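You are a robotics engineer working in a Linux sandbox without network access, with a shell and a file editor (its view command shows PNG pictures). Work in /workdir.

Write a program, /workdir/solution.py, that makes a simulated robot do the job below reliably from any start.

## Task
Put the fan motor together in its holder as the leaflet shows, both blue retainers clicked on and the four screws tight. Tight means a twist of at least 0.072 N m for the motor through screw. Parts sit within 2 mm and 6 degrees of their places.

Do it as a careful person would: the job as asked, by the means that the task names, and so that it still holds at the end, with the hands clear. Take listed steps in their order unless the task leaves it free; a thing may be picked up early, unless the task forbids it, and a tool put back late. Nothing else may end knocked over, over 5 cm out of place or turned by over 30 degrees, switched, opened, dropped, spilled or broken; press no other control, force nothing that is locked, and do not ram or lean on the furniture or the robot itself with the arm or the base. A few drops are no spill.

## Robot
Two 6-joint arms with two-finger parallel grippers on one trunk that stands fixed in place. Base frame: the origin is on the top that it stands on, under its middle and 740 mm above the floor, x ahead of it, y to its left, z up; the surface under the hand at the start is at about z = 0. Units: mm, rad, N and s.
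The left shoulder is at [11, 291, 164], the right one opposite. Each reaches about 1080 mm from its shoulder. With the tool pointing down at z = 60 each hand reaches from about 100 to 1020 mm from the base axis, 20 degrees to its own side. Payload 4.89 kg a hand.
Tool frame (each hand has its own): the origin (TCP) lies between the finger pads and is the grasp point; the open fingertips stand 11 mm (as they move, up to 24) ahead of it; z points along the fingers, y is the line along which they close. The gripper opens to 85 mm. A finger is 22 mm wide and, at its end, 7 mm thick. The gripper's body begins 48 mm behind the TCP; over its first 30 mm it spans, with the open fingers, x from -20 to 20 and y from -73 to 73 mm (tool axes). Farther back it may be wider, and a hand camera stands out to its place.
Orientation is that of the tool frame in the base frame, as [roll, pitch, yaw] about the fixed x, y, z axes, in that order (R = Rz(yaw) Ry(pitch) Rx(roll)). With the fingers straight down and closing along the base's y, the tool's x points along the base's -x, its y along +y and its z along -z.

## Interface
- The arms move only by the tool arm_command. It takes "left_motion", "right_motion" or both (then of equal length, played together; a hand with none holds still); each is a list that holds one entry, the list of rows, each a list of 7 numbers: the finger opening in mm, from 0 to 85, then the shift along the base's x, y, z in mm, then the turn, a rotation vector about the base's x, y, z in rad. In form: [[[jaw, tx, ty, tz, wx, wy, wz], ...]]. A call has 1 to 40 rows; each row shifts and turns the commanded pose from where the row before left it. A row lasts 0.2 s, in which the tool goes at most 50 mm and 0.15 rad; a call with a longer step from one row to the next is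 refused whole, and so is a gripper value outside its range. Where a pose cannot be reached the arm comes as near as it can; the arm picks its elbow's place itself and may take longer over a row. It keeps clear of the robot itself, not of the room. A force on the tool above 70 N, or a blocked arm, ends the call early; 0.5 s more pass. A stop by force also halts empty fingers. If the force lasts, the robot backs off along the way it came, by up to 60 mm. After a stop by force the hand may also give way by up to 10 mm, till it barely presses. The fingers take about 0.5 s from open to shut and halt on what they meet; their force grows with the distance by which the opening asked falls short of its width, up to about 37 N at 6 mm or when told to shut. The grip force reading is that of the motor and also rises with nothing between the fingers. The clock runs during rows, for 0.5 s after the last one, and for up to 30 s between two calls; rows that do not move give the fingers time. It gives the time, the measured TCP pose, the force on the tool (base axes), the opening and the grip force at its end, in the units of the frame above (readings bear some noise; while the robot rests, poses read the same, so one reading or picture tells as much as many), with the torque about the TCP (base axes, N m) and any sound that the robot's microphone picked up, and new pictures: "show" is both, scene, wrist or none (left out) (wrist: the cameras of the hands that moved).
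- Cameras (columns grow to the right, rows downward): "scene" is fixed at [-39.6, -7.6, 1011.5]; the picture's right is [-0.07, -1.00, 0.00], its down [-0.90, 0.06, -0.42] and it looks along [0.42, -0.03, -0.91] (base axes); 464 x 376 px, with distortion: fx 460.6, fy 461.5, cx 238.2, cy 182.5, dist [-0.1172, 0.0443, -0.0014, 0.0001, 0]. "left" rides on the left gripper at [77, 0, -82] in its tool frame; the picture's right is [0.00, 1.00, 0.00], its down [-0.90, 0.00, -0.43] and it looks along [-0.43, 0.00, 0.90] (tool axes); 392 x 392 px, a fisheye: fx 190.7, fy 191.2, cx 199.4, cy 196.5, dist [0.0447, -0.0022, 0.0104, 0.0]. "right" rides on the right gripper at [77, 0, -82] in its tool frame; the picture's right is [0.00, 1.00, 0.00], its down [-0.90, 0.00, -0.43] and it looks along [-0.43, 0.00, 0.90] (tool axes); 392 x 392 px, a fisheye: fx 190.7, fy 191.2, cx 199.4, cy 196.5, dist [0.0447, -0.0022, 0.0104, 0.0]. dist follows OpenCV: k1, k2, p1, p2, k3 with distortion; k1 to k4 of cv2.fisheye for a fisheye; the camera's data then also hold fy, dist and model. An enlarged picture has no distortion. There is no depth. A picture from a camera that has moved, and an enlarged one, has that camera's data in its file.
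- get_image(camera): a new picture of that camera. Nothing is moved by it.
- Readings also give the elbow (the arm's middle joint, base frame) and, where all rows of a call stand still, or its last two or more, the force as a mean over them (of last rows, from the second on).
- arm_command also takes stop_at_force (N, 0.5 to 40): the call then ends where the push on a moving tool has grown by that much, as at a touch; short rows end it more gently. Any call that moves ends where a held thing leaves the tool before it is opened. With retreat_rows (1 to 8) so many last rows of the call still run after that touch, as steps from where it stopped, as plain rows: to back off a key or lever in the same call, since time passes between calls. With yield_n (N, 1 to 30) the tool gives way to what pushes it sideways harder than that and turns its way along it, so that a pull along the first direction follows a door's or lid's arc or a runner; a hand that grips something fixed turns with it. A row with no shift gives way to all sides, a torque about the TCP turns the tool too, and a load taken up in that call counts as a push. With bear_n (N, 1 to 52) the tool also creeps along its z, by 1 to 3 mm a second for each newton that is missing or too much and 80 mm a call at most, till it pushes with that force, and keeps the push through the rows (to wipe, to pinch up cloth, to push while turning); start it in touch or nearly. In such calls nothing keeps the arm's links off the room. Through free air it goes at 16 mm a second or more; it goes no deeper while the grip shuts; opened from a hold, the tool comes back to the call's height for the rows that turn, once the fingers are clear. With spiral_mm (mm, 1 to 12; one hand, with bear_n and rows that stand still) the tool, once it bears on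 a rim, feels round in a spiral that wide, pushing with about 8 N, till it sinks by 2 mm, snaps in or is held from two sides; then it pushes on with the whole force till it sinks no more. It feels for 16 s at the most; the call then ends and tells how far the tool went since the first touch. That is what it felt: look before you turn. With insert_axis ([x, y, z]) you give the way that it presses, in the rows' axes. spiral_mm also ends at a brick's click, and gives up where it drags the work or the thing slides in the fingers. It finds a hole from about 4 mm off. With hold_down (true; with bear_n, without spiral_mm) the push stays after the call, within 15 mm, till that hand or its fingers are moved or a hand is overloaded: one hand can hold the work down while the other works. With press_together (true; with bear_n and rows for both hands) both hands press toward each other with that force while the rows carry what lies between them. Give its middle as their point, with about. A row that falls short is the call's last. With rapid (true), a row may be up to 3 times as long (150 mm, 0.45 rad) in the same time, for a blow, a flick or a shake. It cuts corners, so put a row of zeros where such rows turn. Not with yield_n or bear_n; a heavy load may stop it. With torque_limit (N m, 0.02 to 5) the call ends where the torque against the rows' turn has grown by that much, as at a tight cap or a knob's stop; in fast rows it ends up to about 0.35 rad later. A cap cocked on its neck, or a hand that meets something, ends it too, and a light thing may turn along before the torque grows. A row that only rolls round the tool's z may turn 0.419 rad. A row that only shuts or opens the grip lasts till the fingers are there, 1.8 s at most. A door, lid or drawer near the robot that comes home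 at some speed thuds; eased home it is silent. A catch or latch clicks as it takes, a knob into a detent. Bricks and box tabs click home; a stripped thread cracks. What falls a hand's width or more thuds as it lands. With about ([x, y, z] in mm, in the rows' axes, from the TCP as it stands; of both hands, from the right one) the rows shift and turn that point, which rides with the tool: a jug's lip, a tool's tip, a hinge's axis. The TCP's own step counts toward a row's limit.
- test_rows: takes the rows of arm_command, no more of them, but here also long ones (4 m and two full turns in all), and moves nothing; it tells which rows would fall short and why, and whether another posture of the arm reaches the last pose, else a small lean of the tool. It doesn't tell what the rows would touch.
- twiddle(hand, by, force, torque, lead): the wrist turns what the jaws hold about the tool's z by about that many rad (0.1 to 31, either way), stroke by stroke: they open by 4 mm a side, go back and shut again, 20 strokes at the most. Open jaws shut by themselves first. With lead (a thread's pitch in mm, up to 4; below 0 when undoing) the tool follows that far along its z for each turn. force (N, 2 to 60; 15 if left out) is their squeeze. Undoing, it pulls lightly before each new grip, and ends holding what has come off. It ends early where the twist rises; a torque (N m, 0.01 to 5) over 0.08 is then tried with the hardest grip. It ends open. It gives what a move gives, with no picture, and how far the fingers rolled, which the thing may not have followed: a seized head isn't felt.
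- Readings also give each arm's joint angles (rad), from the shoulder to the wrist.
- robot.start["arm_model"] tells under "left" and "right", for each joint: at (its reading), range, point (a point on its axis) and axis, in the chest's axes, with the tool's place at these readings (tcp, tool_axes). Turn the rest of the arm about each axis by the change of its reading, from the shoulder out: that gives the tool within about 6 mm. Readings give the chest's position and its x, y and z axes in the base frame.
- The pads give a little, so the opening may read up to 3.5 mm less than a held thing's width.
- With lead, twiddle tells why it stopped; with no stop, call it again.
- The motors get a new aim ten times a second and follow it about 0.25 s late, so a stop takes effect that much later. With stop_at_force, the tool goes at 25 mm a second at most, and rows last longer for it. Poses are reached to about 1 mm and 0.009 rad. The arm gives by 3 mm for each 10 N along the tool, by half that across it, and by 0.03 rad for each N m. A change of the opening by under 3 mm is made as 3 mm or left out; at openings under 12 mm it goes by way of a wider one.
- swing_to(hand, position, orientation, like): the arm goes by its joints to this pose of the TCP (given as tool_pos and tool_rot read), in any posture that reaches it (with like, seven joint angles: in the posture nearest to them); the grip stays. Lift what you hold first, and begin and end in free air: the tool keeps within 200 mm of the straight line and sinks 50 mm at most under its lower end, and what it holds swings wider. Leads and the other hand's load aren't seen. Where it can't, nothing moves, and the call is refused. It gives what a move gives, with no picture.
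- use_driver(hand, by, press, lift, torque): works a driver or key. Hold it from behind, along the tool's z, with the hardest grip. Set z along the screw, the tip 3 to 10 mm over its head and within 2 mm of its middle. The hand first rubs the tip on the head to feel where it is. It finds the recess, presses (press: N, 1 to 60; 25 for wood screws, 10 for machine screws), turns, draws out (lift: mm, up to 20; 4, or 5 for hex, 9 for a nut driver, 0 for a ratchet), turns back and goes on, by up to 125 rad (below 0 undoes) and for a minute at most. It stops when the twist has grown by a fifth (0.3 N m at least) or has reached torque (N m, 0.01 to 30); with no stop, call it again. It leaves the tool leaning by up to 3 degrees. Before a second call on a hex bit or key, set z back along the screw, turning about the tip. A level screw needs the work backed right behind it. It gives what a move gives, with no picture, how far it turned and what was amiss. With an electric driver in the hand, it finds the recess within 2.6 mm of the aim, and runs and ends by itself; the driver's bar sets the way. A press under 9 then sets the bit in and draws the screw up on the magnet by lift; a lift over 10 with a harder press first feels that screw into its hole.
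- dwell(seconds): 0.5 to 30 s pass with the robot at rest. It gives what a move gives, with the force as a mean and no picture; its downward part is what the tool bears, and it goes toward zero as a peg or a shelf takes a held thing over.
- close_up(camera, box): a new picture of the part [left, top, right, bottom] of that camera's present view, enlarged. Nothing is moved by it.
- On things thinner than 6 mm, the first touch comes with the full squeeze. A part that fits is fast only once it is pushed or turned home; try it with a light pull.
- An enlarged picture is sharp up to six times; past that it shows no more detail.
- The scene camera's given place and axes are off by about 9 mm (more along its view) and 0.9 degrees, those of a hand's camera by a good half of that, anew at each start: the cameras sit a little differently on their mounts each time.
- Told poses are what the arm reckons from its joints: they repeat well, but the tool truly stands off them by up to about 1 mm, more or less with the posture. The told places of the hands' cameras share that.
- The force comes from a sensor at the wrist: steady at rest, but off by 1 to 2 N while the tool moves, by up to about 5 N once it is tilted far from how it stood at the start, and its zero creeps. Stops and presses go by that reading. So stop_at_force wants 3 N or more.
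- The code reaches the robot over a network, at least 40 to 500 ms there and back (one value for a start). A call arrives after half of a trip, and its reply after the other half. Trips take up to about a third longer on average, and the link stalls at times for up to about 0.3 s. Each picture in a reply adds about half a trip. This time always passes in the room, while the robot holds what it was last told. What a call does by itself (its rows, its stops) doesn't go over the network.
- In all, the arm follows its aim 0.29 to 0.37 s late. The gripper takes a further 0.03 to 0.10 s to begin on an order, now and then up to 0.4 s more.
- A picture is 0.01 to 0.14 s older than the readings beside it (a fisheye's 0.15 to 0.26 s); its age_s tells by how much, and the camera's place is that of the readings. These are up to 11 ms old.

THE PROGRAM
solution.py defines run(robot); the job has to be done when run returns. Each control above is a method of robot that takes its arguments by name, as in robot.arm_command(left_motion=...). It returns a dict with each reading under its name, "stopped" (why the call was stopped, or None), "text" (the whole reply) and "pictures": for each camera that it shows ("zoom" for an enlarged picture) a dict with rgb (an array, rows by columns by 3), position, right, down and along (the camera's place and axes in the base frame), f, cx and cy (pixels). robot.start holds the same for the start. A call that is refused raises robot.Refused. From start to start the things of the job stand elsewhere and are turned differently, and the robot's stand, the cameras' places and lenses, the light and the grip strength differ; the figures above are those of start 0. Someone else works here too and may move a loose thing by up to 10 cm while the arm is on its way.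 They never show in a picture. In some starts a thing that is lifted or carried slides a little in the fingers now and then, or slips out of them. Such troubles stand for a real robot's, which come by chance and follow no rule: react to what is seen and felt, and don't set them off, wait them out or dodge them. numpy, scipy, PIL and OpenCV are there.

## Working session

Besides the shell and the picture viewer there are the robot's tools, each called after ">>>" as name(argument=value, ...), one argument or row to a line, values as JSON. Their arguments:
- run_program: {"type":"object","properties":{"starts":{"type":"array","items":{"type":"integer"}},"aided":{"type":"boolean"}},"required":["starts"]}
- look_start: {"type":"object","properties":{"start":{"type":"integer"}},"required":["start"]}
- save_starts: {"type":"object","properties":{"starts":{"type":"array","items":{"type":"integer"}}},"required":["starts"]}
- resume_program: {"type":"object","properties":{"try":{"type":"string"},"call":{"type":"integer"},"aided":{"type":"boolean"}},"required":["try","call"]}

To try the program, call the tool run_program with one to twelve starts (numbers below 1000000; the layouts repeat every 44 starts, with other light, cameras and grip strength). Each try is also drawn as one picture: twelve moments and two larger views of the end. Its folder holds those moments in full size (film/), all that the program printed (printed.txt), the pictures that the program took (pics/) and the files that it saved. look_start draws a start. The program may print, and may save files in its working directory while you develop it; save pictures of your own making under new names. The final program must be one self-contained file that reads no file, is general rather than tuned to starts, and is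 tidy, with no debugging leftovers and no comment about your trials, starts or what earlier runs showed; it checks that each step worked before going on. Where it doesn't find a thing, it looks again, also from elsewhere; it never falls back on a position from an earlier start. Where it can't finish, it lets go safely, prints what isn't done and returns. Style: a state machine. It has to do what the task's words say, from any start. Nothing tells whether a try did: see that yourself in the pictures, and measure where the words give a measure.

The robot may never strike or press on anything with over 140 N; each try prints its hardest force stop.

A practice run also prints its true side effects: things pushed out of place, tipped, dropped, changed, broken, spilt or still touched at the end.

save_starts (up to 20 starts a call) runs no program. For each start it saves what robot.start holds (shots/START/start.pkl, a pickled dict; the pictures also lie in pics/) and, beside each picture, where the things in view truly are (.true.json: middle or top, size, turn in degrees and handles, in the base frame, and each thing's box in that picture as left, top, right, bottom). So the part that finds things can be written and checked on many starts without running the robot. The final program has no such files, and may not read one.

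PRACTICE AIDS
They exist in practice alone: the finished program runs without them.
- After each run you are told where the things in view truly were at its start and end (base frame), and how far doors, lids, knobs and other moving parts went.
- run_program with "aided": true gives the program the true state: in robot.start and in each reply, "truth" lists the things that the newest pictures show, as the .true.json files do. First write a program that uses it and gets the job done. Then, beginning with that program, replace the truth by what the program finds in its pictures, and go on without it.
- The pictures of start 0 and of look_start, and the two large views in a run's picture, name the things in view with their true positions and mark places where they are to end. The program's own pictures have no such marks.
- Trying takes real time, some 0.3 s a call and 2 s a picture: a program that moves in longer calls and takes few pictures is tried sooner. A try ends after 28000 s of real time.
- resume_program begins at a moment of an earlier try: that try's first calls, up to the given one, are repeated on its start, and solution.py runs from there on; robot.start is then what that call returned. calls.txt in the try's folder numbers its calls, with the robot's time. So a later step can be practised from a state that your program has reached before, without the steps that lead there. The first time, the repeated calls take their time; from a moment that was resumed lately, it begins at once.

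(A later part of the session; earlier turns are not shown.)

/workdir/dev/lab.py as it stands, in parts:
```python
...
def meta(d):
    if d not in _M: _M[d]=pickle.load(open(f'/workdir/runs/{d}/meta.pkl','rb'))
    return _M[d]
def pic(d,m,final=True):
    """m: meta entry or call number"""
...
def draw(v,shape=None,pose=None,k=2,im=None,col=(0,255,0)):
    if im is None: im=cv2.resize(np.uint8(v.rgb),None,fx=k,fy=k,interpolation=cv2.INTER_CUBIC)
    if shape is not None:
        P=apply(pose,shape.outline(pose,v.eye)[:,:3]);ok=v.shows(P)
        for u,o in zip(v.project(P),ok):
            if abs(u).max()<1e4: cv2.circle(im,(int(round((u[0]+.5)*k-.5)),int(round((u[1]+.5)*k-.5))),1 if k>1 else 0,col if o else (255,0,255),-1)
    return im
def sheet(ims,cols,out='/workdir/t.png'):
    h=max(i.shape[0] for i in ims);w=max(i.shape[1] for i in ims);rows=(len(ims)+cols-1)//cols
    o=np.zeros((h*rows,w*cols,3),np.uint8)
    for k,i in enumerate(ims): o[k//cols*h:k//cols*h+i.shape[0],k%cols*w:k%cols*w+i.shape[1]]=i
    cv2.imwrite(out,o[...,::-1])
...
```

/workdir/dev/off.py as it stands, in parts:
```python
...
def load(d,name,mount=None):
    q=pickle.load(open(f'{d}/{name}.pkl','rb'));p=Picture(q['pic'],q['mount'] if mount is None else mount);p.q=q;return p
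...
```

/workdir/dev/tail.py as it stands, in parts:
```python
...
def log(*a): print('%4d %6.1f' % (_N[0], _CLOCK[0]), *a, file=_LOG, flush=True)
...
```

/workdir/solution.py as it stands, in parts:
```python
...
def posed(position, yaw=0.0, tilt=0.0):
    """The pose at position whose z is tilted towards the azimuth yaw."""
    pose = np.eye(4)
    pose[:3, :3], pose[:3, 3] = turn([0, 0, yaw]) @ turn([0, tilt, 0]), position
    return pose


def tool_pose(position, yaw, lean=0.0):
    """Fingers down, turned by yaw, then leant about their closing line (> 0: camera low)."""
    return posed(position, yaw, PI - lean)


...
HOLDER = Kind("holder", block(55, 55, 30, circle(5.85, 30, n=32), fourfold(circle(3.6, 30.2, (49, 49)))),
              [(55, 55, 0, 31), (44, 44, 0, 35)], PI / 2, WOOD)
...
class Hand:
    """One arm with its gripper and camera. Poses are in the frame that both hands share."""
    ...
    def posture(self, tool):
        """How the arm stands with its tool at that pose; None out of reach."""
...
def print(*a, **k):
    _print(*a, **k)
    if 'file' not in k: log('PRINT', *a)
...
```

>>> run_program(
  starts=[0,1,2,3],
  aided=true,
)

```text
start 0: the program ran to its end; ended at 1905 s after 838 calls; force stops 0; side effects: motor retainer1 is still touched; picture: runs/022_start0/film.png
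truly, at the start (base frame, mm): rear end shield middle [160.0, -6.0, 17.0], turned 100.0 degrees; wound stator middle [261.0, 200.0, 21.0], turned 173.0 degrees; front end shield middle [437.0, 94.0, 18.0], turned 31.0 degrees; motor rotor middle [377.0, 213.0, 78.0], turned 143.0 degrees; black spacer sleeve middle [234.0, -220.0, 5.0], turned 45.0 degrees; oil felt ring middle [229.0, -64.0, 5.0], turned -110.0 degrees; bronze bush middle [165.0, -142.0, 6.0], turned -128.0 degrees; red thrust washer middle [183.0, -193.0, 2.0], turned -98.0 degrees; oil felt ring middle [267.0, 92.0, 5.0], turned 158.0 degrees; bronze bush middle [448.0, -21.0, 6.0], turned 33.0 degrees; red thrust washer middle [315.0, -348.0, 2.0], turned -104.0 degrees; blue bearing retainer middle [156.0, -300.0, 5.0], turned 89.0 degrees; blue bearing retainer middle [382.0, -115.0, 5.0], turned -115.0 degrees; motor through screw middle [410.0, -190.0, 30.0], turned -90.0 degrees; motor through screw middle [410.0, -220.0, 30.0], turned -90.0 degrees; motor through screw middle [410.0, -250.0, 30.0], turned -90.0 degrees
truly, at the end (base frame, mm): rear end shield middle [320.0, -25.0, 47.0], turned 90.0 degrees; wound stator middle [320.0, -25.0, 70.0], turned 180.0 degrees; front end shield middle [320.0, -25.0, 93.0], turned 0.0 degrees; motor rotor middle [320.0, -25.0, 86.0], turned 145.0 degrees; black spacer sleeve middle [320.0, -25.0, 86.0], turned 49.0 degrees; oil felt ring middle [320.0, -25.0, 45.0], turned -112.0 degrees; bronze bush middle [320.0, -25.0, 112.0], turned -127.0 degrees; red thrust washer middle [320.0, -25.0, 56.0], turned -86.0 degrees; oil felt ring middle [320.0, -25.0, 111.0], turned 154.0 degrees; bronze bush middle [320.0, -25.0, 46.0], turned 36.0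 degrees; red thrust washer middle [320.0, -25.0, 93.0], turned -136.0 degrees; blue bearing retainer middle [440.0, -310.0, 319.0], turned 59.0 degrees; blue bearing retainer middle [320.0, -25.0, 51.0], turned -115.0 degrees; motor through screw middle [344.0, 0.0, 78.0], turned 6.0 degrees; motor through screw middle [295.0, -49.0, 78.0], turned -128.0 degrees; motor through screw middle [295.0, 0.0, 78.0], turned -15.0 degrees
pick: the rotor is no longer where it was seen
place: the retainer does not go into its place
not done: retainer

start 1: the program ran to its end; ended at 440 s after 262 calls; force stops 0; side effects: none; picture: runs/022_start1/film.png
truly, at the start (base frame, mm): rear end shield middle [417.0, -106.0, 17.0], turned 4.0 degrees; wound stator middle [197.0, 126.0, 21.0], turned 178.0 degrees; front end shield middle [219.0, 263.0, 18.0], turned 117.0 degrees; motor rotor middle [394.0, 26.0, 17.0], turned -99.0 degrees; black spacer sleeve middle [412.0, -278.0, 5.0], turned 112.0 degrees; oil felt ring middle [282.0, -189.0, 5.0], turned -174.0 degrees; bronze bush middle [259.0, -126.0, 6.0], turned -164.0 degrees; red thrust washer middle [195.0, -319.0, 2.0], turned -106.0 degrees; oil felt ring middle [81.0, -55.0, 5.0], turned -65.0 degrees; bronze bush middle [136.0, -61.0, 6.0], turned 146.0 degrees; red thrust washer middle [169.0, -271.0, 2.0], turned -83.0 degrees; blue bearing retainer middle [267.0, 65.0, 5.0], turned 39.0 degrees; blue bearing retainer middle [413.0, -207.0, 5.0], turned 148.0 degrees; motor through screw middle [360.0, -190.0, 30.0], turned -90.0 degrees; motor through screw middle [360.0, -220.0, 30.0], turned -90.0 degrees; motor through screw middle [360.0, -250.0, 30.0], turned -90.0 degrees
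truly, at the end (base frame, mm): rear end shield middle [270.0, -25.0, 47.0], turned 0.0 degrees; wound stator middle [197.0, 126.0, 21.0], turned 178.0 degrees; front end shield middle [219.0, 263.0, 18.0], turned 117.0 degrees; motor rotor middle [394.0, 26.0, 17.0], turned -99.0 degrees; black spacer sleeve middle [412.0, -278.0, 5.0], turned 112.0 degrees; oil felt ring middle [270.0, -25.0, 45.0], turned -159.0 degrees; bronze bush middle [270.0, -26.0, 46.0], turned 166.0 degrees; red thrust washer middle [195.0, -319.0, 2.0], turned -106.0 degrees; oil felt ring middle [81.0, -55.0, 5.0], turned -65.0 degrees; bronze bush middle [136.0, -61.0, 6.0], turned 146.0 degrees; red thrust washer middle [270.0, -25.0, 56.0], turned -127.0 degrees; blue bearing retainer middle [270.0, -25.0, 51.0], turned 39.0 degrees; blue bearing retainer middle [413.0, -207.0, 5.0], turned 148.0 degrees; motor through screw middle [360.0, -190.0, 30.0], turned -90.0 degrees; motor through screw middle [360.0, -220.0, 30.0], turned -90.0 degrees; motor through screw middle [360.0, -250.0, 30.0], turned -90.0 degrees
pick: the left hand was stopped: stopped in row 15 (left hand): the arm was blocked (forearm on something outside); the commanded pose is now the measured one
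pick: the left hand was stopped: stopped in row 5 (left hand): the arm was blocked (forearm on something outside); the commanded pose is now the measured one
pick: the left hand was stopped: stopped in row 5 (left hand): the arm was blocked (forearm on something outside); the commanded pose is now the measured one
pick: the left hand was stopped: stopped in row 5 (left hand): the arm was blocked (forearm on something outside); the commanded pose is now the measured one
pick: the left hand was stopped: stopped in row 5 (left hand): the arm was blocked (forearm on something outside); the commanded pose is now the measured one
pick: the left hand was stopped: stopped in row 5 (left hand): the arm was blocked (forearm on something outside); the commanded pose is now the measured one
pick: the left hand was stopped: stopped in row 5 (left hand): the arm was blocked (forearm on something outside); the commanded pose is now the measured one
pick: the left hand was stopped: stopped in row 5 (left hand): the arm was blocked (forearm on something outside); the commanded pose is now the measured one
not done: stator
not done: rotor
not done: sleeve
not done: washer
not done: front end shield
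not done: screw
not done: screw
not done: screw
not done: screw
not done: driver
not done: bush
not done: felt ring
not done: retainer

start 2: the program ran to its end; ended at 203 s after 102 calls; force stops 0; side effects: none; picture: runs/022_start2/film.png
truly, at the start (base frame, mm): rear end shield middle [321.0, 284.0, 17.0], turned 6.0 degrees; wound stator middle [371.0, 106.0, 21.0], turned -25.0 degrees; front end shield middle [168.0, 215.0, 18.0], turned 22.0 degrees; motor rotor middle [164.0, 67.0, 17.0], turned 146.0 degrees; black spacer sleeve middle [430.0, 21.0, 5.0], turned -120.0 degrees; oil felt ring middle [303.0, -439.0, 5.0], turned 153.0 degrees; bronze bush middle [511.0, 42.0, 6.0], turned -6.0 degrees; red thrust washer middle [348.0, -252.0, 2.0], turned -116.0 degrees; oil felt ring middle [485.0, 114.0, 5.0], turned -44.0 degrees; bronze bush middle [421.0, -95.0, 6.0], turned 99.0 degrees; red thrust washer middle [300.0, -245.0, 2.0], turned -79.0 degrees; blue bearing retainer middle [501.0, -142.0, 5.0], turned -173.0 degrees; blue bearing retainer middle [182.0, -345.0, 5.0], turned -103.0 degrees; motor through screw middle [410.0, -190.0, 30.0], turned -90.0 degrees; motor through screw middle [410.0, -220.0, 30.0], turned -90.0 degrees; motor through screw middle [410.0, -250.0, 30.0], turned -90.0 degrees
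truly, at the end (base frame, mm): rear end shield middle [321.0, 284.0, 17.0], turned 6.0 degrees; wound stator middle [371.0, 106.0, 21.0], turned -25.0 degrees; front end shield middle [168.0, 215.0, 18.0], turned 22.0 degrees; motor rotor middle [164.0, 67.0, 17.0], turned 146.0 degrees; black spacer sleeve middle [430.0, 21.0, 5.0], turned -120.0 degrees; oil felt ring middle [303.0, -439.0, 5.0], turned 153.0 degrees; bronze bush middle [511.0, 42.0, 6.0], turned -6.0 degrees; red thrust washer middle [348.0, -252.0, 2.0], turned -116.0 degrees; oil felt ring middle [485.0, 114.0, 5.0], turned -44.0 degrees; bronze bush middle [421.0, -95.0, 6.0], turned 99.0 degrees; red thrust washer middle [300.0, -245.0, 2.0], turned -79.0 degrees; blue bearing retainer middle [501.0, -142.0, 5.0], turned -173.0 degrees; blue bearing retainer middle [182.0, -345.0, 5.0], turned -103.0 degrees; motor through screw middle [410.0, -190.0, 30.0], turned -90.0 degrees; motor through screw middle [410.0, -220.0, 30.0], turned -90.0 degrees; motor through screw middle [410.0, -250.0, 30.0], turned -90.0 degrees
survey: the left camera does not agree with the holder
survey: the left camera does not agree with the holder
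survey: the left camera does not agree with the holder
survey: the left camera does not agree with the holder
survey: the left camera does not agree with the holder
survey: the left camera does not agree with the holder
survey: the left camera does not agree with the holder
survey: the left camera does not agree with the holder
not done: rear end shield
not done: bush
not done: felt ring
not done: retainer
not done: washer
not done: stator
not done: rotor
not done: sleeve
not done: washer
not done: front end shield
not done: screw
not done: screw
not done: screw
not done: screw
not done: driver
not done: bush
not done: felt ring
not done: retainer

start 3: the program ran to its end; ended at 184 s after 93 calls; force stops 0; side effects: none; picture: runs/022_start3/film.png
truly, at the start (base frame, mm): rear end shield middle [122.0, 268.0, 17.0], turned -168.0 degrees; wound stator middle [343.0, 108.0, 21.0], turned 179.0 degrees; front end shield middle [223.0, 311.0, 18.0], turned 90.0 degrees; motor rotor middle [347.0, -60.0, 17.0], turned -27.0 degrees; black spacer sleeve middle [85.0, 93.0, 5.0], turned 12.0 degrees; oil felt ring middle [170.0, -76.0, 5.0], turned 128.0 degrees; bronze bush middle [429.0, -305.0, 6.0], turned -51.0 degrees; red thrust washer middle [153.0, -318.0, 2.0], turned -65.0 degrees; oil felt ring middle [315.0, -171.0, 5.0], turned 147.0 degrees; bronze bush middle [194.0, -437.0, 6.0], turned -106.0 degrees; red thrust washer middle [309.0, -316.0, 2.0], turned -75.0 degrees; blue bearing retainer middle [435.0, -183.0, 5.0], turned -86.0 degrees; blue bearing retainer middle [176.0, -206.0, 5.0], turned 48.0 degrees; motor through screw middle [360.0, -190.0, 30.0], turned -90.0 degrees; motor through screw middle [360.0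, -220.0, 30.0], turned -90.0 degrees; motor through screw middle [360.0, -250.0, 30.0], turned -90.0 degrees
truly, at the end (base frame, mm): rear end shield middle [122.0, 268.0, 17.0], turned -168.0 degrees; wound stator middle [343.0, 108.0, 21.0], turned 179.0 degrees; front end shield middle [223.0, 311.0, 18.0], turned 90.0 degrees; motor rotor middle [347.0, -60.0, 17.0], turned -27.0 degrees; black spacer sleeve middle [85.0, 93.0, 5.0], turned 12.0 degrees; oil felt ring middle [170.0, -76.0, 5.0], turned 128.0 degrees; bronze bush middle [429.0, -305.0, 6.0], turned -51.0 degrees; red thrust washer middle [153.0, -318.0, 2.0], turned -65.0 degrees; oil felt ring middle [315.0, -171.0, 5.0], turned 147.0 degrees; bronze bush middle [194.0, -437.0, 6.0], turned -106.0 degrees; red thrust washer middle [309.0, -316.0, 2.0], turned -75.0 degrees; blue bearing retainer middle [435.0, -183.0, 5.0], turned -86.0 degrees; blue bearing retainer middle [176.0, -206.0, 5.0], turned 48.0 degrees; motor through screw middle [360.0, -280.0, 30.0], turned -90.0 degrees; electric cross screwdriver middle [369.0, -385.0, 159.0], turned -90.0 degrees; way bar (green end pushed in: it drives in; red: o middle [364.0, -385.0, 108.0], slid to 5.0 (shut -5.0, open 5.0)
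truly, parts that move: way bar (green end pushed in: it drives in; red: o slides from -5 (shut) to 5 (open) mm: 5 at the start, 5 to 5 on the way, 5 at the end
pick: the left hand was stopped: stopped in row 20 (left hand): the arm was blocked (forearm on something outside); the commanded pose is now the measured one
pick: the left hand was stopped: stopped in row 4 (left hand): the arm was blocked (forearm on something outside); the commanded pose is now the measured one
pick: the left hand was stopped: stopped in row 4 (left hand): the arm was blocked; the commanded pose is now the measured one
pick: the left hand was stopped: stopped in row 4 (left hand): the arm was blocked (forearm on something outside); the commanded pose is now the measured one
pick: the left hand was stopped: stopped in row 4 (left hand): the arm was blocked (forearm on something outside); the commanded pose is now the measured one
pick: the left hand was stopped: stopped in row 4 (left hand): the arm was blocked (forearm on something outside); the commanded pose is now the measured one
pick: the left hand was stopped: stopped in row 4 (left hand): the arm was blocked (forearm on something outside); the commanded pose is now the measured one
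pick: the left hand was stopped: stopped in row 4 (left hand): the arm was blocked (forearm on something outside); the commanded pose is now the measured one
not done: rear end shield
not done: bush
not done: felt ring
not done: retainer
not done: washer
not done: stator
not done: rotor
not done: sleeve
not done: washer
not done: front end shield
not done: screw
not done: screw
not done: screw
not done: screw
not done: driver
not done: bush
not done: felt ring
not done: retainer
```

```bash
cd /workdir; cat > lg <<'E'
#!/bin/sh
# lg run from to [all]
if [ -n "$4" ]; then awk -v a=$2 -v b=$3 '$1>=a && $1<=b' /workdir/runs/$1/log.txt | cut -c1-${W:-190}
else awk -v a=$2 -v b=$3 '$1>=a && $1<=b' /workdir/runs/$1/log.txt | grep -v "   \. \|  test \|nominal\|not done" | cut -c1-${W:-190}; fi
E
chmod +x lg; grep -n "blocked" runs/022_start1/log.txt | head -1 | cut -c1-60; n=$(grep blocked runs/022_start1/log.txt | head -1 | awk '{print $1}'); ./lg 022_start1 $((n-8)) $((n+3)) a; echo; n=$(grep blocked runs/022_start3/log.txt | head -1 | awk '{print $1}'); ./lg 022_start3 $((n-6)) $((n+3)) a; echo; ./lg 022_start2 0 40
```

```text
242: 237  407.6    . arm l 23  [200.5 129.9 339.8] F [-0.2 -
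 229  395.5    . arm r 4  [269.6 -25.9 107.8] F [-0.6 -0.9 -0.4] w 22.9 g 0.1   
 229  395.5 == STATE CONFIRM 4 washer cpu 30
 231  398.1    . arm r 8  [269.  -25.5 109.9] F [ 0.  -1.  -0.3] w 22.9 g 0.0   
 234  403.5    . arm r 20  [269.  -25.6 109.4] F [-0.4 -0.8 -0.4] w 22.9 g 0.1   
 235  403.5   measure washer 0.81 tint [ 1.21  0.41 -0.73]
 235  403.5 sighted washer foot [268.85 -25.29  54.16] mid [268.85 -25.3   56.16] yaw 0.0 tilt 0.2 sc 0.81 miss [ 0.11  0.21 -0.34] | TRUE [270.0, -25.0, 56.0] yaw -127.0 tilt 0 z [54.0, 58.
 235  403.5 == STATE FIND 5 stator cpu 30
 235  403.5 == STATE PICK 5 stator cpu 30
 237  407.6    . arm l 23  [200.5 129.9 339.8] F [-0.2 -0.3  0. ] w 74.4 g 0.1 the arm was blocked (forearm on something outside)  
 237  407.6 PRINT pick: the left hand was stopped: stopped in row 15 (left hand): the arm was blocked (forearm on something outside); the commanded pose is now the measured one
 237  407.6 == STATE RECOVER 5 stator cpu 30
 238  410.2    . arm r 9  [268.5 -25.8 224.2] F [ 0.  -0.9 -0.6] w 22.9 g 0.1   
 238  410.2 == STATE FIND 5 stator cpu 30
 238  410.2 == STATE PICK 5 stator cpu 30
 240  412.1    . arm l 15  [200.2 129.4 340.2] F [-0.3 -0.2  0.2] w 74.4 g 0.1 the arm was blocked (forearm on something outside)  
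 240  412.1 PRINT pick: the left hand was stopped: stopped in row 5 (left hand): the arm was blocked (forearm on something outside); the commanded pose is now the measured one
 240  412.1 == STATE RECOVER 5 stator cpu 30

  67  141.5    . arm r 24  [270.7 -25.1 115.3] F [ 1.   0.1 -0.3] w 85.0 g 0.1   
  70  147.8    . arm r 24  [270.7 -25.1 114.7] F [ 0.6 -0.5 -0.2] w 85.0 g 0.1   
  71  147.8 calibrated right [-1.64 -3.38  5.98] [ 1.6  -4.43 -1.88] bias [-0.29 -0.07  0.  ] holder [270.17 -24.98] -0.0640158328369874
  71  147.8 == STATE FIND 0 rear end shield cpu 22
  71  147.8 == STATE PICK 0 rear end shield cpu 22
  73  153.5    . arm l 29  [154.4 266.3 341.5] F [-0.9  1.5  0.5] w 37.4 g 0.0 the arm was blocked (forearm on something outside)  
  73  153.5 PRINT pick: the left hand was stopped: stopped in row 20 (left hand): the arm was blocked (forearm on something outside); the commanded pose is now the measured one
  73  153.5 == STATE RECOVER 0 rear end shield cpu 22
  74  156.0    . arm r 8  [270.6 -25.5 211.4] F [ 1.3  0.  -0.5] w 37.8 g 0.1   
  74  156.0 == STATE FIND 0 rear end shield cpu 22
  74  156.0 == STATE PICK 0 rear end shield cpu 22
  76  157.9    . arm l 15  [153.  266.2 341.5] F [-0.5  1.   0.4] w 37.4 g 0.0 the arm was blocked (forearm on something outside)  
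  76  157.9 PRINT pick: the left hand was stopped: stopped in row 4 (left hand): the arm was blocked (forearm on something outside); the commanded pose is now the measured one
  76  157.9 == STATE RECOVER 0 rear end shield cpu 23

   0    0.0 == STATE SURVEY 0 rear end shield cpu 0
  24   15.2 found holder foot [313.2  -20.63   0.  ] mid [313.2  -20.63  17.5 ] yaw -0.1 tilt 0.0 sc 0.77
  35   42.1 PRINT survey: the left camera does not agree with the holder
  35   42.1 == STATE RECOVER 0 rear end shield cpu 1
  35   42.1 == STATE SURVEY 0 rear end shield cpu 1
```

```bash
cd /workdir; grep -v "   \. \|  test \|nominal\|not done\|STATE\|found\|calib\|grasp " runs/022_start0/log.txt | awk '$1>270' | sed 's/ mid \[[^]]*\]//; s/TRUE.* d=/d=/; s/in tool//' | cut -c1-150 | head -110
```

```text
 271  558.6   measure stator 0.87 tint [0.58 0.62 0.15]
 271  558.6 sighted stator foot [320.95 -24.85  49.52] yaw 0.2 tilt 0.3 sc 0.87 miss [0.36 0.35 0.52] | d=[-0.   -0.75  0.52]
 278  582.7   measure rotor 0.14 tint [0.01 0.04 0.26]
 278  582.7 PRINT pick: the rotor is no longer where it was seen
 308  657.9   measure rotor 0.43 tint [ 0.11  0.09 -0.34]
 311  662.4 examined rotor foot [368.61 213.82   0.43] yaw -0.8 tilt 6.9 sc 0.49 | d=[ 0.92  0.16 -0.13]
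 314  668.5   measure rotor 0.82 tint [ 0.16  0.12 -0.35]
 314  668.5 examined rotor foot [367.9  212.81   0.41] yaw -0.0 tilt 6.6 sc 0.49 | d=[-0.09 -0.32 -0.11]
 322  686.8 load left  [80.42 -0.02 94.43] rotor foot [368.74 212.82  82.56] yaw -0.8 tilt 5.9 sc 0.85 | d=[-1.19 -0.23 -0.86]
 325  692.1 load left  [80.39 -0.16 94.39] rotor foot [320.41 -24.81 106.48] yaw 0.3 tilt 0.2 sc 0.70 | d=[-0.48  0.44 -0.52]
 333  715.5 lowered foot [320.31 -25.13   7.78] home [320.64 -25.1    8.  ]
 343  735.5   measure rotor 0.72 tint [0.05 0.03 0.13]
 343  735.5 sighted rotor foot [320.4  -25.19   8.62] yaw 0.3 tilt 0.3 sc 0.72 miss [ 0.16 -0.11  0.61] | d=[-0.2  -0.21  0.61]
 350  752.1   measure rotor 0.57 tint [ 0.05 -0.02 -0.08]
 350  752.1 sighted rotor foot [320.91 -26.14   8.95] yaw -0.0 tilt 0.1 sc 0.57 miss [ 0.36 -0.88  0.95] | d=[-0.01 -0.97  0.95]
 353  759.1   measure sleeve 0.76 tint [ 0.13  0.09 -1.08]
 353  759.1 examined sleeve foot [ 234.59 -220.33    0.  ] yaw 0.0 tilt 0.0 sc 0.63 | d=[ 0.59 -0.33  0.  ]
 360  773.5 load right  [-0.14  0.11 29.78] sleeve foot [ 234.14 -219.94   54.02] yaw 0.1 tilt 0.0 sc 0.86 | d=[0.14 0.06 0.02]
 365  788.1 load right  [-0.18 -0.12 29.76] sleeve foot [320.88 -25.07 180.04] yaw 0.1 tilt 0.2 sc 0.82 | d=[ 0.88 -0.05  0.04]
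 374  814.5 lowered foot [321.69 -25.97  89.14] home [320.64 -25.1   91.  ]
 382  828.5   measure sleeve 0.61 tint [ 0.04  0.04 -0.58]
 382  828.5 sighted sleeve foot [321.18 -25.51  81.27] yaw 0.3 tilt 0.1 sc 0.61 miss [ 0.54 -0.43  0.27] | d=[ 0.17 -0.52  0.27]
 388  839.1   measure rotor 0.69 tint [ 0.01 -0.07 -0.  ]
 388  839.1 sighted rotor foot [320.97 -25.95   8.67] yaw 0.0 tilt 0.1 sc 0.69 miss [ 0.27 -0.71  0.67] | d=[-0.09 -0.8   0.67]
 391  845.7   measure washer 0.90 tint [ 0.71  0.11 -1.15]
 391  845.7 examined washer foot [ 315.03 -348.51    0.  ] yaw 0.0 tilt 0.0 sc 0.91 | d=[ 0.03 -0.51  0.  ]
 400  865.1 load right  [-0.09  0.17 25.22] washer foot [ 314.91 -348.49   57.87] yaw 120.0 tilt 0.3 sc 0.96 | d=[-0.1  -0.5  -0.13]
 403  871.4 load right  [-0.31  0.31 25.23] washer foot [320.75 -25.44 179.17] yaw 90.4 tilt 0.5 sc 0.94 | d=[-0.24 -0.45  0.17]
 408  890.7 lowered foot [320.68 -26.29  93.26] home [320.64 -25.1   95.  ]
 416  905.0   measure washer 0.63 tint [ 0.65  0.05 -0.87]
 416  905.0 sighted washer foot [321.07 -25.98  91.13] yaw 0.3 tilt 0.2 sc 0.63 miss [ 0.43 -0.89  0.13] | d=[0.07 0.02 0.13]
 423  921.4   measure rotor 0.87 tint [ 0.05 -0.02 -1.18]
 423  921.4 sighted rotor foot [321.33 -25.87   8.52] yaw 0.0 tilt 0.0 sc 0.87 miss [ 0.35 -0.98  0.52] | d=[ 0.29 -0.82  0.52]
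 428  934.5   measure front end shield 0.82 tint [0.16 0.16 0.  ]
 428  934.5 examined front end shield foot [437.71  93.36   0.  ] yaw 31.4 tilt 0.0 sc 0.79 | d=[ 0.71 -0.64 -0.5 ]
 435  947.7 load left  [-0.16  0.21 49.58] front end shield foot [437.27  93.4   34.52] yaw 31.5 tilt 0.1 sc 0.85 | d=[ 0.29 -0.56  0.02]
 438  953.5 load left  [-0.24  0.1  49.64] front end shield foot [321.   -25.41 178.86] yaw 0.2 tilt 0.3 sc 0.84 | d=[-0.09 -0.39  0.36]
 444  975.3 lowered foot [321.75 -25.41  75.86] home [320.95 -24.85  76.  ]
 452  989.4   measure front end shield 0.77 tint [ 0.02  0.02 -0.12]
 452  989.4 sighted front end shield foot [321.45 -26.02  76.11] yaw 0.2 tilt 0.2 sc 0.77 miss [ 0.53 -1.12  0.11] | d=[ 0.48  0.03 -0.39]
 457 1001.9   measure screw 0.76 tint [-0.14 -0.23 -0.07]
 457 1001.9 examined screw foot [ 411.2  -190.01    4.  ] yaw 0.0 tilt 0.0 sc 1.00 | d=[ 1.2  -0.01  0.  ]
 464 1015.2 load right  [ 0.9  -0.08 68.91] screw foot [ 410.28 -190.23   36.39] yaw 0.2 tilt 0.3 sc 0.56 | d=[ 0.33 -0.34  0.39]
 467 1023.3 load right  [ 0.89  0.05 68.91] screw foot [345.85  -0.79 179.19] yaw -117.7 tilt 0.3 sc 0.52 | d=[-0.28 -0.83  0.19]
 472 1042.3 lowered foot [344.89  -0.78  56.79] home [345.88  -1.45  57.  ]
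 480 1056.3   measure screw 0.68 tint [-0.05 -0.    0.84]
 480 1056.3 sighted screw foot [345.11  -0.91  56.87] yaw 0.2 tilt 0.1 sc 0.68 miss [-0.76  0.5  -0.13] | d=[ 0.12 -0.95 -0.13]
 483 1062.2   measure screw 0.72 tint [0.13 0.15 0.18]
 483 1062.2 examined screw foot [ 410.7  -220.89    4.  ] yaw 0.0 tilt 0.0 sc 1.00 | d=[ 0.7  -0.89  0.  ]
 490 1075.4 load right  [ 0.27 -0.21 68.6 ] screw foot [ 410.16 -220.07   36.7 ] yaw -74.9 tilt 0.6 sc 0.59 | d=[ 0.18 -0.34  0.7 ]
 493 1082.7 load right  [ 0.48 -1.12 68.62] screw foot [298.09 -52.26 179.28] yaw 27.6 tilt 1.0 sc 0.66 | d=[ 0.66 -0.16  0.28]
 499 1103.6 lowered foot [296.44 -50.48  56.98] home [297.02 -50.6   57.  ]
 507 1117.6   measure screw 0.63 tint [0.   0.   0.35]
 507 1117.6 sighted screw foot [296.05 -49.55  56.46] yaw 0.2 tilt 0.1 sc 0.63 miss [-0.96  1.02 -0.54] | d=[ 0.06 -0.58 -0.54]
 510 1123.5   measure screw 0.71 tint [ 0.09  0.12 -0.  ]
 510 1123.5 examined screw foot [ 409.96 -249.59    4.  ] yaw 0.0 tilt 0.0 sc 1.00 | d=[-0.04  0.41  0.  ]
 517 1136.8 load right  [ 0.21  0.62 68.  ] screw foot [ 409.41 -250.83   37.7 ] yaw 120.4 tilt 0.6 sc 0.63 | d=[-0.58 -0.58 -0.3 ]
 520 1145.3 load right  [-1.06  0.85 67.99] screw foot [297.69  -2.4  179.42] yaw -27.8 tilt 0.3 sc 0.56 | d=[ 1.66 -0.53 -0.58]
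 528 1169.0 lowered foot [296.79  -0.7   56.62] home [296.88  -1.6   57.  ]
 536 1183.6   measure screw 0.64 tint [-0.01 -0.    0.45]
 536 1183.6 sighted screw foot [295.36  -1.01  56.66] yaw 0.2 tilt 0.1 sc 0.64 miss [-1.5   0.56 -0.34] | d=[ 0.38 -0.04 -0.34]
 539 1189.9   measure screw 0.69 tint [0.12 0.11 0.06]
 539 1189.9 examined screw foot [ 410.57 -279.78    4.  ] yaw 0.0 tilt 0.0 sc 1.00 | d=[ 114.57 -229.78  -53.  ]
 547 1204.7 load right  [-0.32 -0.1  68.51] screw foot [ 409.48 -280.21   37.79] yaw 44.6 tilt 0.0 sc 0.58 | d=[ 113.49 -230.22  -19.21]
 550 1211.2 load right  [-0.53 -0.58 68.51] screw foot [346.04 -49.07 179.39] yaw 118.4 tilt 0.2 sc 0.60 | d=[  2.04 -49.16 122.39]
 554 1228.8 lowered foot [345.96 -49.98  57.19] home [346.02 -50.45  57.  ]
 562 1243.5   measure screw 0.69 tint [-0.05 -0.02  0.81]
 562 1243.5 sighted screw foot [345.14 -50.16  56.69] yaw 0.2 tilt 0.2 sc 0.69 miss [-0.91  0.39 -0.31] | d=[  0.11 -49.06  -0.31]
 566 1257.0   measure driver 0.86 tint [0.67 0.75 0.05]
 566 1257.0 examined driver foot [ 418.86 -385.38    6.  ] yaw -90.6 tilt 0.0 sc 1.00 
 573 1276.1 load right  [ -0.34   1.44 200.22] driver foot [ 419.23 -385.35   72.88] yaw -90.2 tilt 0.3 sc 0.69 
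 576 1282.8 load right  [ -0.41   1.8  200.25] driver foot [347.21  -0.75 179.25] yaw -90.5 tilt 0.5 sc 0.66 
 581 1318.5    text ['heard: click', 'turned: 0.0', 'stopped: the twist has grown']
 585 1324.8 load right  [ -0.77   1.66 200.3 ] driver foot [297.78 -49.4  179.82] yaw -90.3 tilt 0.8 sc 0.81 
 593 1366.4    text ['heard: click', 'turned: 0.0', 'stopped: the twist has grown']
 597 1372.6 load right  [ -0.36   1.65 200.33] driver foot [296.53  -0.46 180.07] yaw -89.4 tilt 0.3 sc 0.79 
 605 1412.8    text ['heard: click', 'turned: 0.0', 'stopped: the twist has grown']
 609 1419.2 load right  [ -0.57   1.54 200.35] driver foot [346.28 -49.94 180.45] yaw -88.9 tilt 0.5 sc 0.82 
 617 1460.1    text ['heard: click', 'turned: 0.0', 'stopped: the twist has grown']
 621 1468.3 load right  [ -0.42   1.32 200.39] driver foot [ 421.74 -386.02   85.21] yaw -89.6 tilt 0.4 sc 0.77 
 631 1495.1 lowered foot [ 420.64 -385.53    5.81] home [ 420.28 -386.13    6.  ]
 639 1508.8   measure driver 0.67 tint [0.69 0.74 0.55]
 639 1508.8 sighted driver foot [ 419.38 -386.06    6.62] yaw -90.4 tilt 1.1 sc 0.67 miss [-1.24  2.14  0.6 ] 
 645 1521.5   measure rotor 0.61 tint [0.06 0.03 0.47]
 645 1521.5 sighted rotor foot [319.43 -25.45   9.31] yaw -0.0 tilt 0.3 sc 0.61 miss [-1.65  0.59  1.31] | d=[-0.2  -0.43  1.31]
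 648 1527.3   measure bush 0.80 tint [ 0.5   0.72 -0.73]
 648 1527.3 examined bush foot [ 165.46 -141.99    0.  ] yaw 0.0 tilt 0.0 sc 0.82 | d=[0.46 0.01 0.  ]
 656 1543.5 load right  [-0.23  0.   31.17] bush foot [ 165.59 -142.27   53.43] yaw 89.9 tilt 0.1 sc 0.93 | d=[-0.4  -0.27  0.43]
 659 1549.1 load right  [ 0.17  0.27 31.17] bush foot [321.64 -26.   180.13] yaw 90.4 tilt 0.4 sc 0.94 | d=[-0.4  -1.02  0.13]
 665 1568.4 lowered foot [320.02 -25.2  106.14] home [321.45 -26.02 106.  ]
 673 1582.3   measure bush 0.60 tint [ 0.35  0.46 -1.14]
 673 1582.3 sighted bush foot [320.61 -25.11 106.2 ] yaw 0.2 tilt 0.4 sc 0.60 miss [-0.87  0.94  0.2 ] | d=[ 0.58 -0.09  0.2 ]
 678 1597.8   measure felt ring 0.83 tint [0.23 0.45 0.04]
 678 1597.8 examined felt ring foot [267.48  91.61   0.  ] yaw 0.0 tilt 0.0 sc 0.86 | d=[ 0.48 -0.39  0.  ]
 685 1612.1 load left  [ 0.31 -0.28 30.17] felt ring foot [267.2   91.65  54.83] yaw 0.0 tilt 0.0 sc 0.82 | d=[ 0.2  -0.34 -0.17]
 688 1617.2 load left  [-0.22 -0.13 30.17] felt ring foot [321.98 -26.6  179.33] yaw 0.0 tilt 0.1 sc 0.87 | d=[ 0.99 -0.6   0.33]
 692 1629.2 lowered foot [321.88 -25.7  105.33] home [321.45 -26.02 106.  ]
 700 1643.1   measure felt ring 0.64 tint [ 0.09  0.31 -0.66]
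 700 1643.1 sighted felt ring foot [320.75 -25.96 106.23] yaw 0.2 tilt 0.3 sc 0.64 miss [-0.69  0.04  0.23] | d=[-0.24  0.02  0.23]
 707 1659.7   measure rotor 0.24 tint [-0.07 -0.31 -0.03]
 707 1659.7 sighted rotor foot [326.51 -31.54   9.55] yaw 0.0 tilt 0.0 sc 0.24 miss [ 5.05 -5.5   1.55] | d=[ 6.5  -6.53  1.55]
 711 1669.6   measure retainer 0.71 tint [-0.17 -0.22 -0.73]
 711 1669.6 examined retainer foot [ 156.08 -300.37    0.  ] yaw 0.0 tilt 0.0 sc 0.62 | d=[ 0.08 -0.37  0.5 ]
 718 1685.6 load right  [-13.22  -0.    26.23] retainer foot [ 155.64 -299.98   56.68] yaw 29.8 tilt 0.1 sc 0.80 | d=[0.65 0.03 0.18]
 723 1700.3 load right  [-13.35   0.29  26.24] retainer foot [ 260.51 -199.62   54.8 ] yaw 45.1 tilt 0.3 sc 0.53 | d=[ 0.53  0.36 -0.7 ]
 727 1710.5 lowered foot [ 260.01 -200.15   -0.5 ] home [ 260. -200.    0.]
 732 1718.3   measure retainer 0.75 tint [-0.19 -0.22 -0.62]
 732 1718.3 examined retainer foot [ 260.18 -200.54    0.  ] yaw 0.0 tilt 0.0 sc 1.00 | d=[0.18 0.46 0.5 ]
 740 1734.7 load right  [ 0.34 -0.05 26.96] retainer foot [ 259.98 -200.78   57.23] yaw 44.7 tilt 0.3 sc 0.73 | d=[-0.04  0.2  -0.27]
 743 1740.6 load right  [ 0.32 -0.02 27.02] retainer foot [321.4  -26.42 179.39] yaw 0.2 tilt 0.3 sc 0.78 | d=[ 0.42 -0.4  -0.11]
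```

```bash
cd /workdir; ls -l --time-style=full-iso solution.py runs/022_start*/film.png runs/021_start*/film.png runs/022_start0/solution.py | awk '{print $7,$9}'; cat > /tmp/a.py <<'E'
exec(open('/workdir/dev/lab.py').read())
class R: start=pickle.load(open('/workdir/shots/1/start.pkl','rb'))
h=Hand(R,'left')
print(h.posture(tool_pose([200.5,129.9,339.8],0)).links[5:8])
for y in (0,45,90,135,180,225,270,315):
  for l in (15,30):
    p=h.posture(tool_pose([154.4,266.3,341.5],np.radians(y),np.radians(l)))
    if p: print(y,l,p.links[6,:3],end=';')
d='022_start2'
ps=[pic(d,m,False) for m in meta(d)[18:21]]
H=posed([313.2,-20.6,0])
sheet([draw(p,HOLDER.shape,H,1) for p in ps],3)
E
OMP_NUM_THREADS=1 python /tmp/a.py; ./lg 022_start0 744 840 a | head -30 | cut -c1-120
```

```text
00:00:00.000000000 runs/021_start0/film.png
00:00:00.000000000 runs/021_start1/film.png
00:00:00.000000000 runs/022_start0/film.png
12:52:29.505325095 runs/022_start0/solution.py
00:00:00.000000000 runs/022_start1/film.png
00:00:00.000000000 runs/022_start2/film.png
00:00:00.000000000 runs/022_start3/film.png
12:52:10.975890064 solution.py
[[-179.68  438.81  540.75   60.  ]
 [ -96.24  539.81  540.75   60.  ]
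 [ -36.13  490.14  548.96   60.  ]]
45 15 [-205.18  595.12  446.27];45 30 [-113.95  645.75  479.32];90 15 [-183.4   562.38  482.06];90 30 [-106.15  567.98  526.19];135 15 [-196.64  512.2   490.1 ];135 30 [-128.45  505.63  535.31];225 30 [-224.67  288.55  451.17]; 744 1743.0    . arm r 2  [321.5 -26.5 206.2] F [0.5 0.1 0.3] w 29.7 g 37.0   
 745 1744.6    . arm r 2  [327.6 -31.1 206.1] F [0.4 0.1 0.6] w 29.7 g 37.0   
 746 1746.8    . arm r 5 {'stop_at_force': 5} [326.3 -31.9 189.4] F [0.4 0.2 0.2] w 29.7 g 36.7   
 747 1748.4    . arm r 2  [326.3 -31.9 186.4] F [0.8 0.3 0.3] w 29.7 g 36.8   
 748 1750.1    . arm r 2  [327.4 -31.1 186. ] F [0.8 0.  0.1] w 29.7 g 37.0   
 749 1751.6    . arm r 2  [326.2 -32.  186.1] F [1.1 0.  0.1] w 29.7 g 36.2   
 750 1753.2    . arm r 2  [327.4 -31.  186.9] F [0.7 0.4 0.2] w 29.7 g 36.8   
 751 1754.7    . arm r 2  [326.2 -32.  187.1] F [ 0.7  0.  -0.1] w 29.7 g 36.8   
 752 1757.0    . arm r 39 {'stop_at_force': 5} [326.6 -30.9 183.8] F [0.4 0.2 1.3] w 29.7 g 36.8 TOUCH  
 753 1758.5    . arm r 2  [326.6 -31.6 185.6] F [0.5 0.1 0. ] w 29.7 g 36.7   
 754 1760.2    . arm r 2  [327.5 -31.9 186.8] F [0.5 0.4 0.2] w 29.7 g 36.8   
 755 1761.7    . arm r 2  [327.6 -30.9 186.6] F [0.4 0.2 0.1] w 29.7 g 37.3   
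 756 1763.2    . arm r 2  [328.4 -31.5 185.7] F [0.7 0.1 0.1] w 29.7 g 36.4   
 757 1764.8    . arm r 2  [328.2 -31.7 186.8] F [0.7 0.3 0.3] w 29.7 g 36.4   
 758 1767.1    . arm r 39 {'stop_at_force': 5} [327.4 -31.2 183.8] F [0.6 0.3 1.2] w 29.7 g 36.6 TOUCH  
 759 1768.6    . arm r 2  [327.4 -31.5 185.8] F [0.7 0.3 0.2] w 29.7 g 36.9   
 760 1770.3    . arm r 2  [327.5 -31.5 186.4] F [0.6 0.2 0.4] w 29.7 g 37.5   
 761 1771.9    . arm r 2  [327.5 -30.1 186.5] F [0.6 0.  0.4] w 29.7 g 36.6   
 762 1773.5    . arm r 2  [327.6 -30.1 186.5] F [ 0.6 -0.1  0.2] w 29.7 g 36.5   
 763 1775.1    . arm r 2  [326.4 -30.9 186.7] F [0.6 0.  0.3] w 29.7 g 36.8   
 764 1776.7    . arm r 2  [327.4 -30.4 185.4] F [0.6 0.4 0.2] w 29.7 g 36.7   
 765 1778.8    . arm r 38 {'stop_at_force': 5} [327.7 -30.2 183.6] F [0.4 0.2 1.1] w 29.7 g 36.8 TOUCH  
 766 1780.3    . arm r 2  [327.8 -30.1 185.6] F [0.6 0.2 0.3] w 29.7 g 36.4   
 767 1782.0    . arm r 2  [326.  -30.7 186.6] F [0.7 0.2 0.3] w 29.7 g 36.8   
 768 1784.2    . arm r 39 {'stop_at_force': 5} [325.9 -30.4 183.8] F [0.6 0.3 1.3] w 29.7 g 37.0 TOUCH  
 769 1785.7    . arm r 2  [326.1 -30.3 185.7] F [0.8 0.2 0.4] w 29.7 g 36.7   
 770 1787.3    . arm r 2  [325.  -31.4 186.9] F [0.7 0.4 0.3] w 29.7 g 36.4   
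 771 1788.9    . arm r 2  [325.8 -32.5 186.8] F [0.9 0.2 0.4] w 29.7 g 36.7   
 772 1790.5    . arm r 2  [326.  -31.7 185.4] F [0.5 0.1 0. ] w 29.7 g 37.0   
 773 1792.7    . arm r 38 {'stop_at_force': 5} [326.  -30.8 183.7] F [0.6 0.1 0.9] w 29.7 g 37.0 TOUCH  
```

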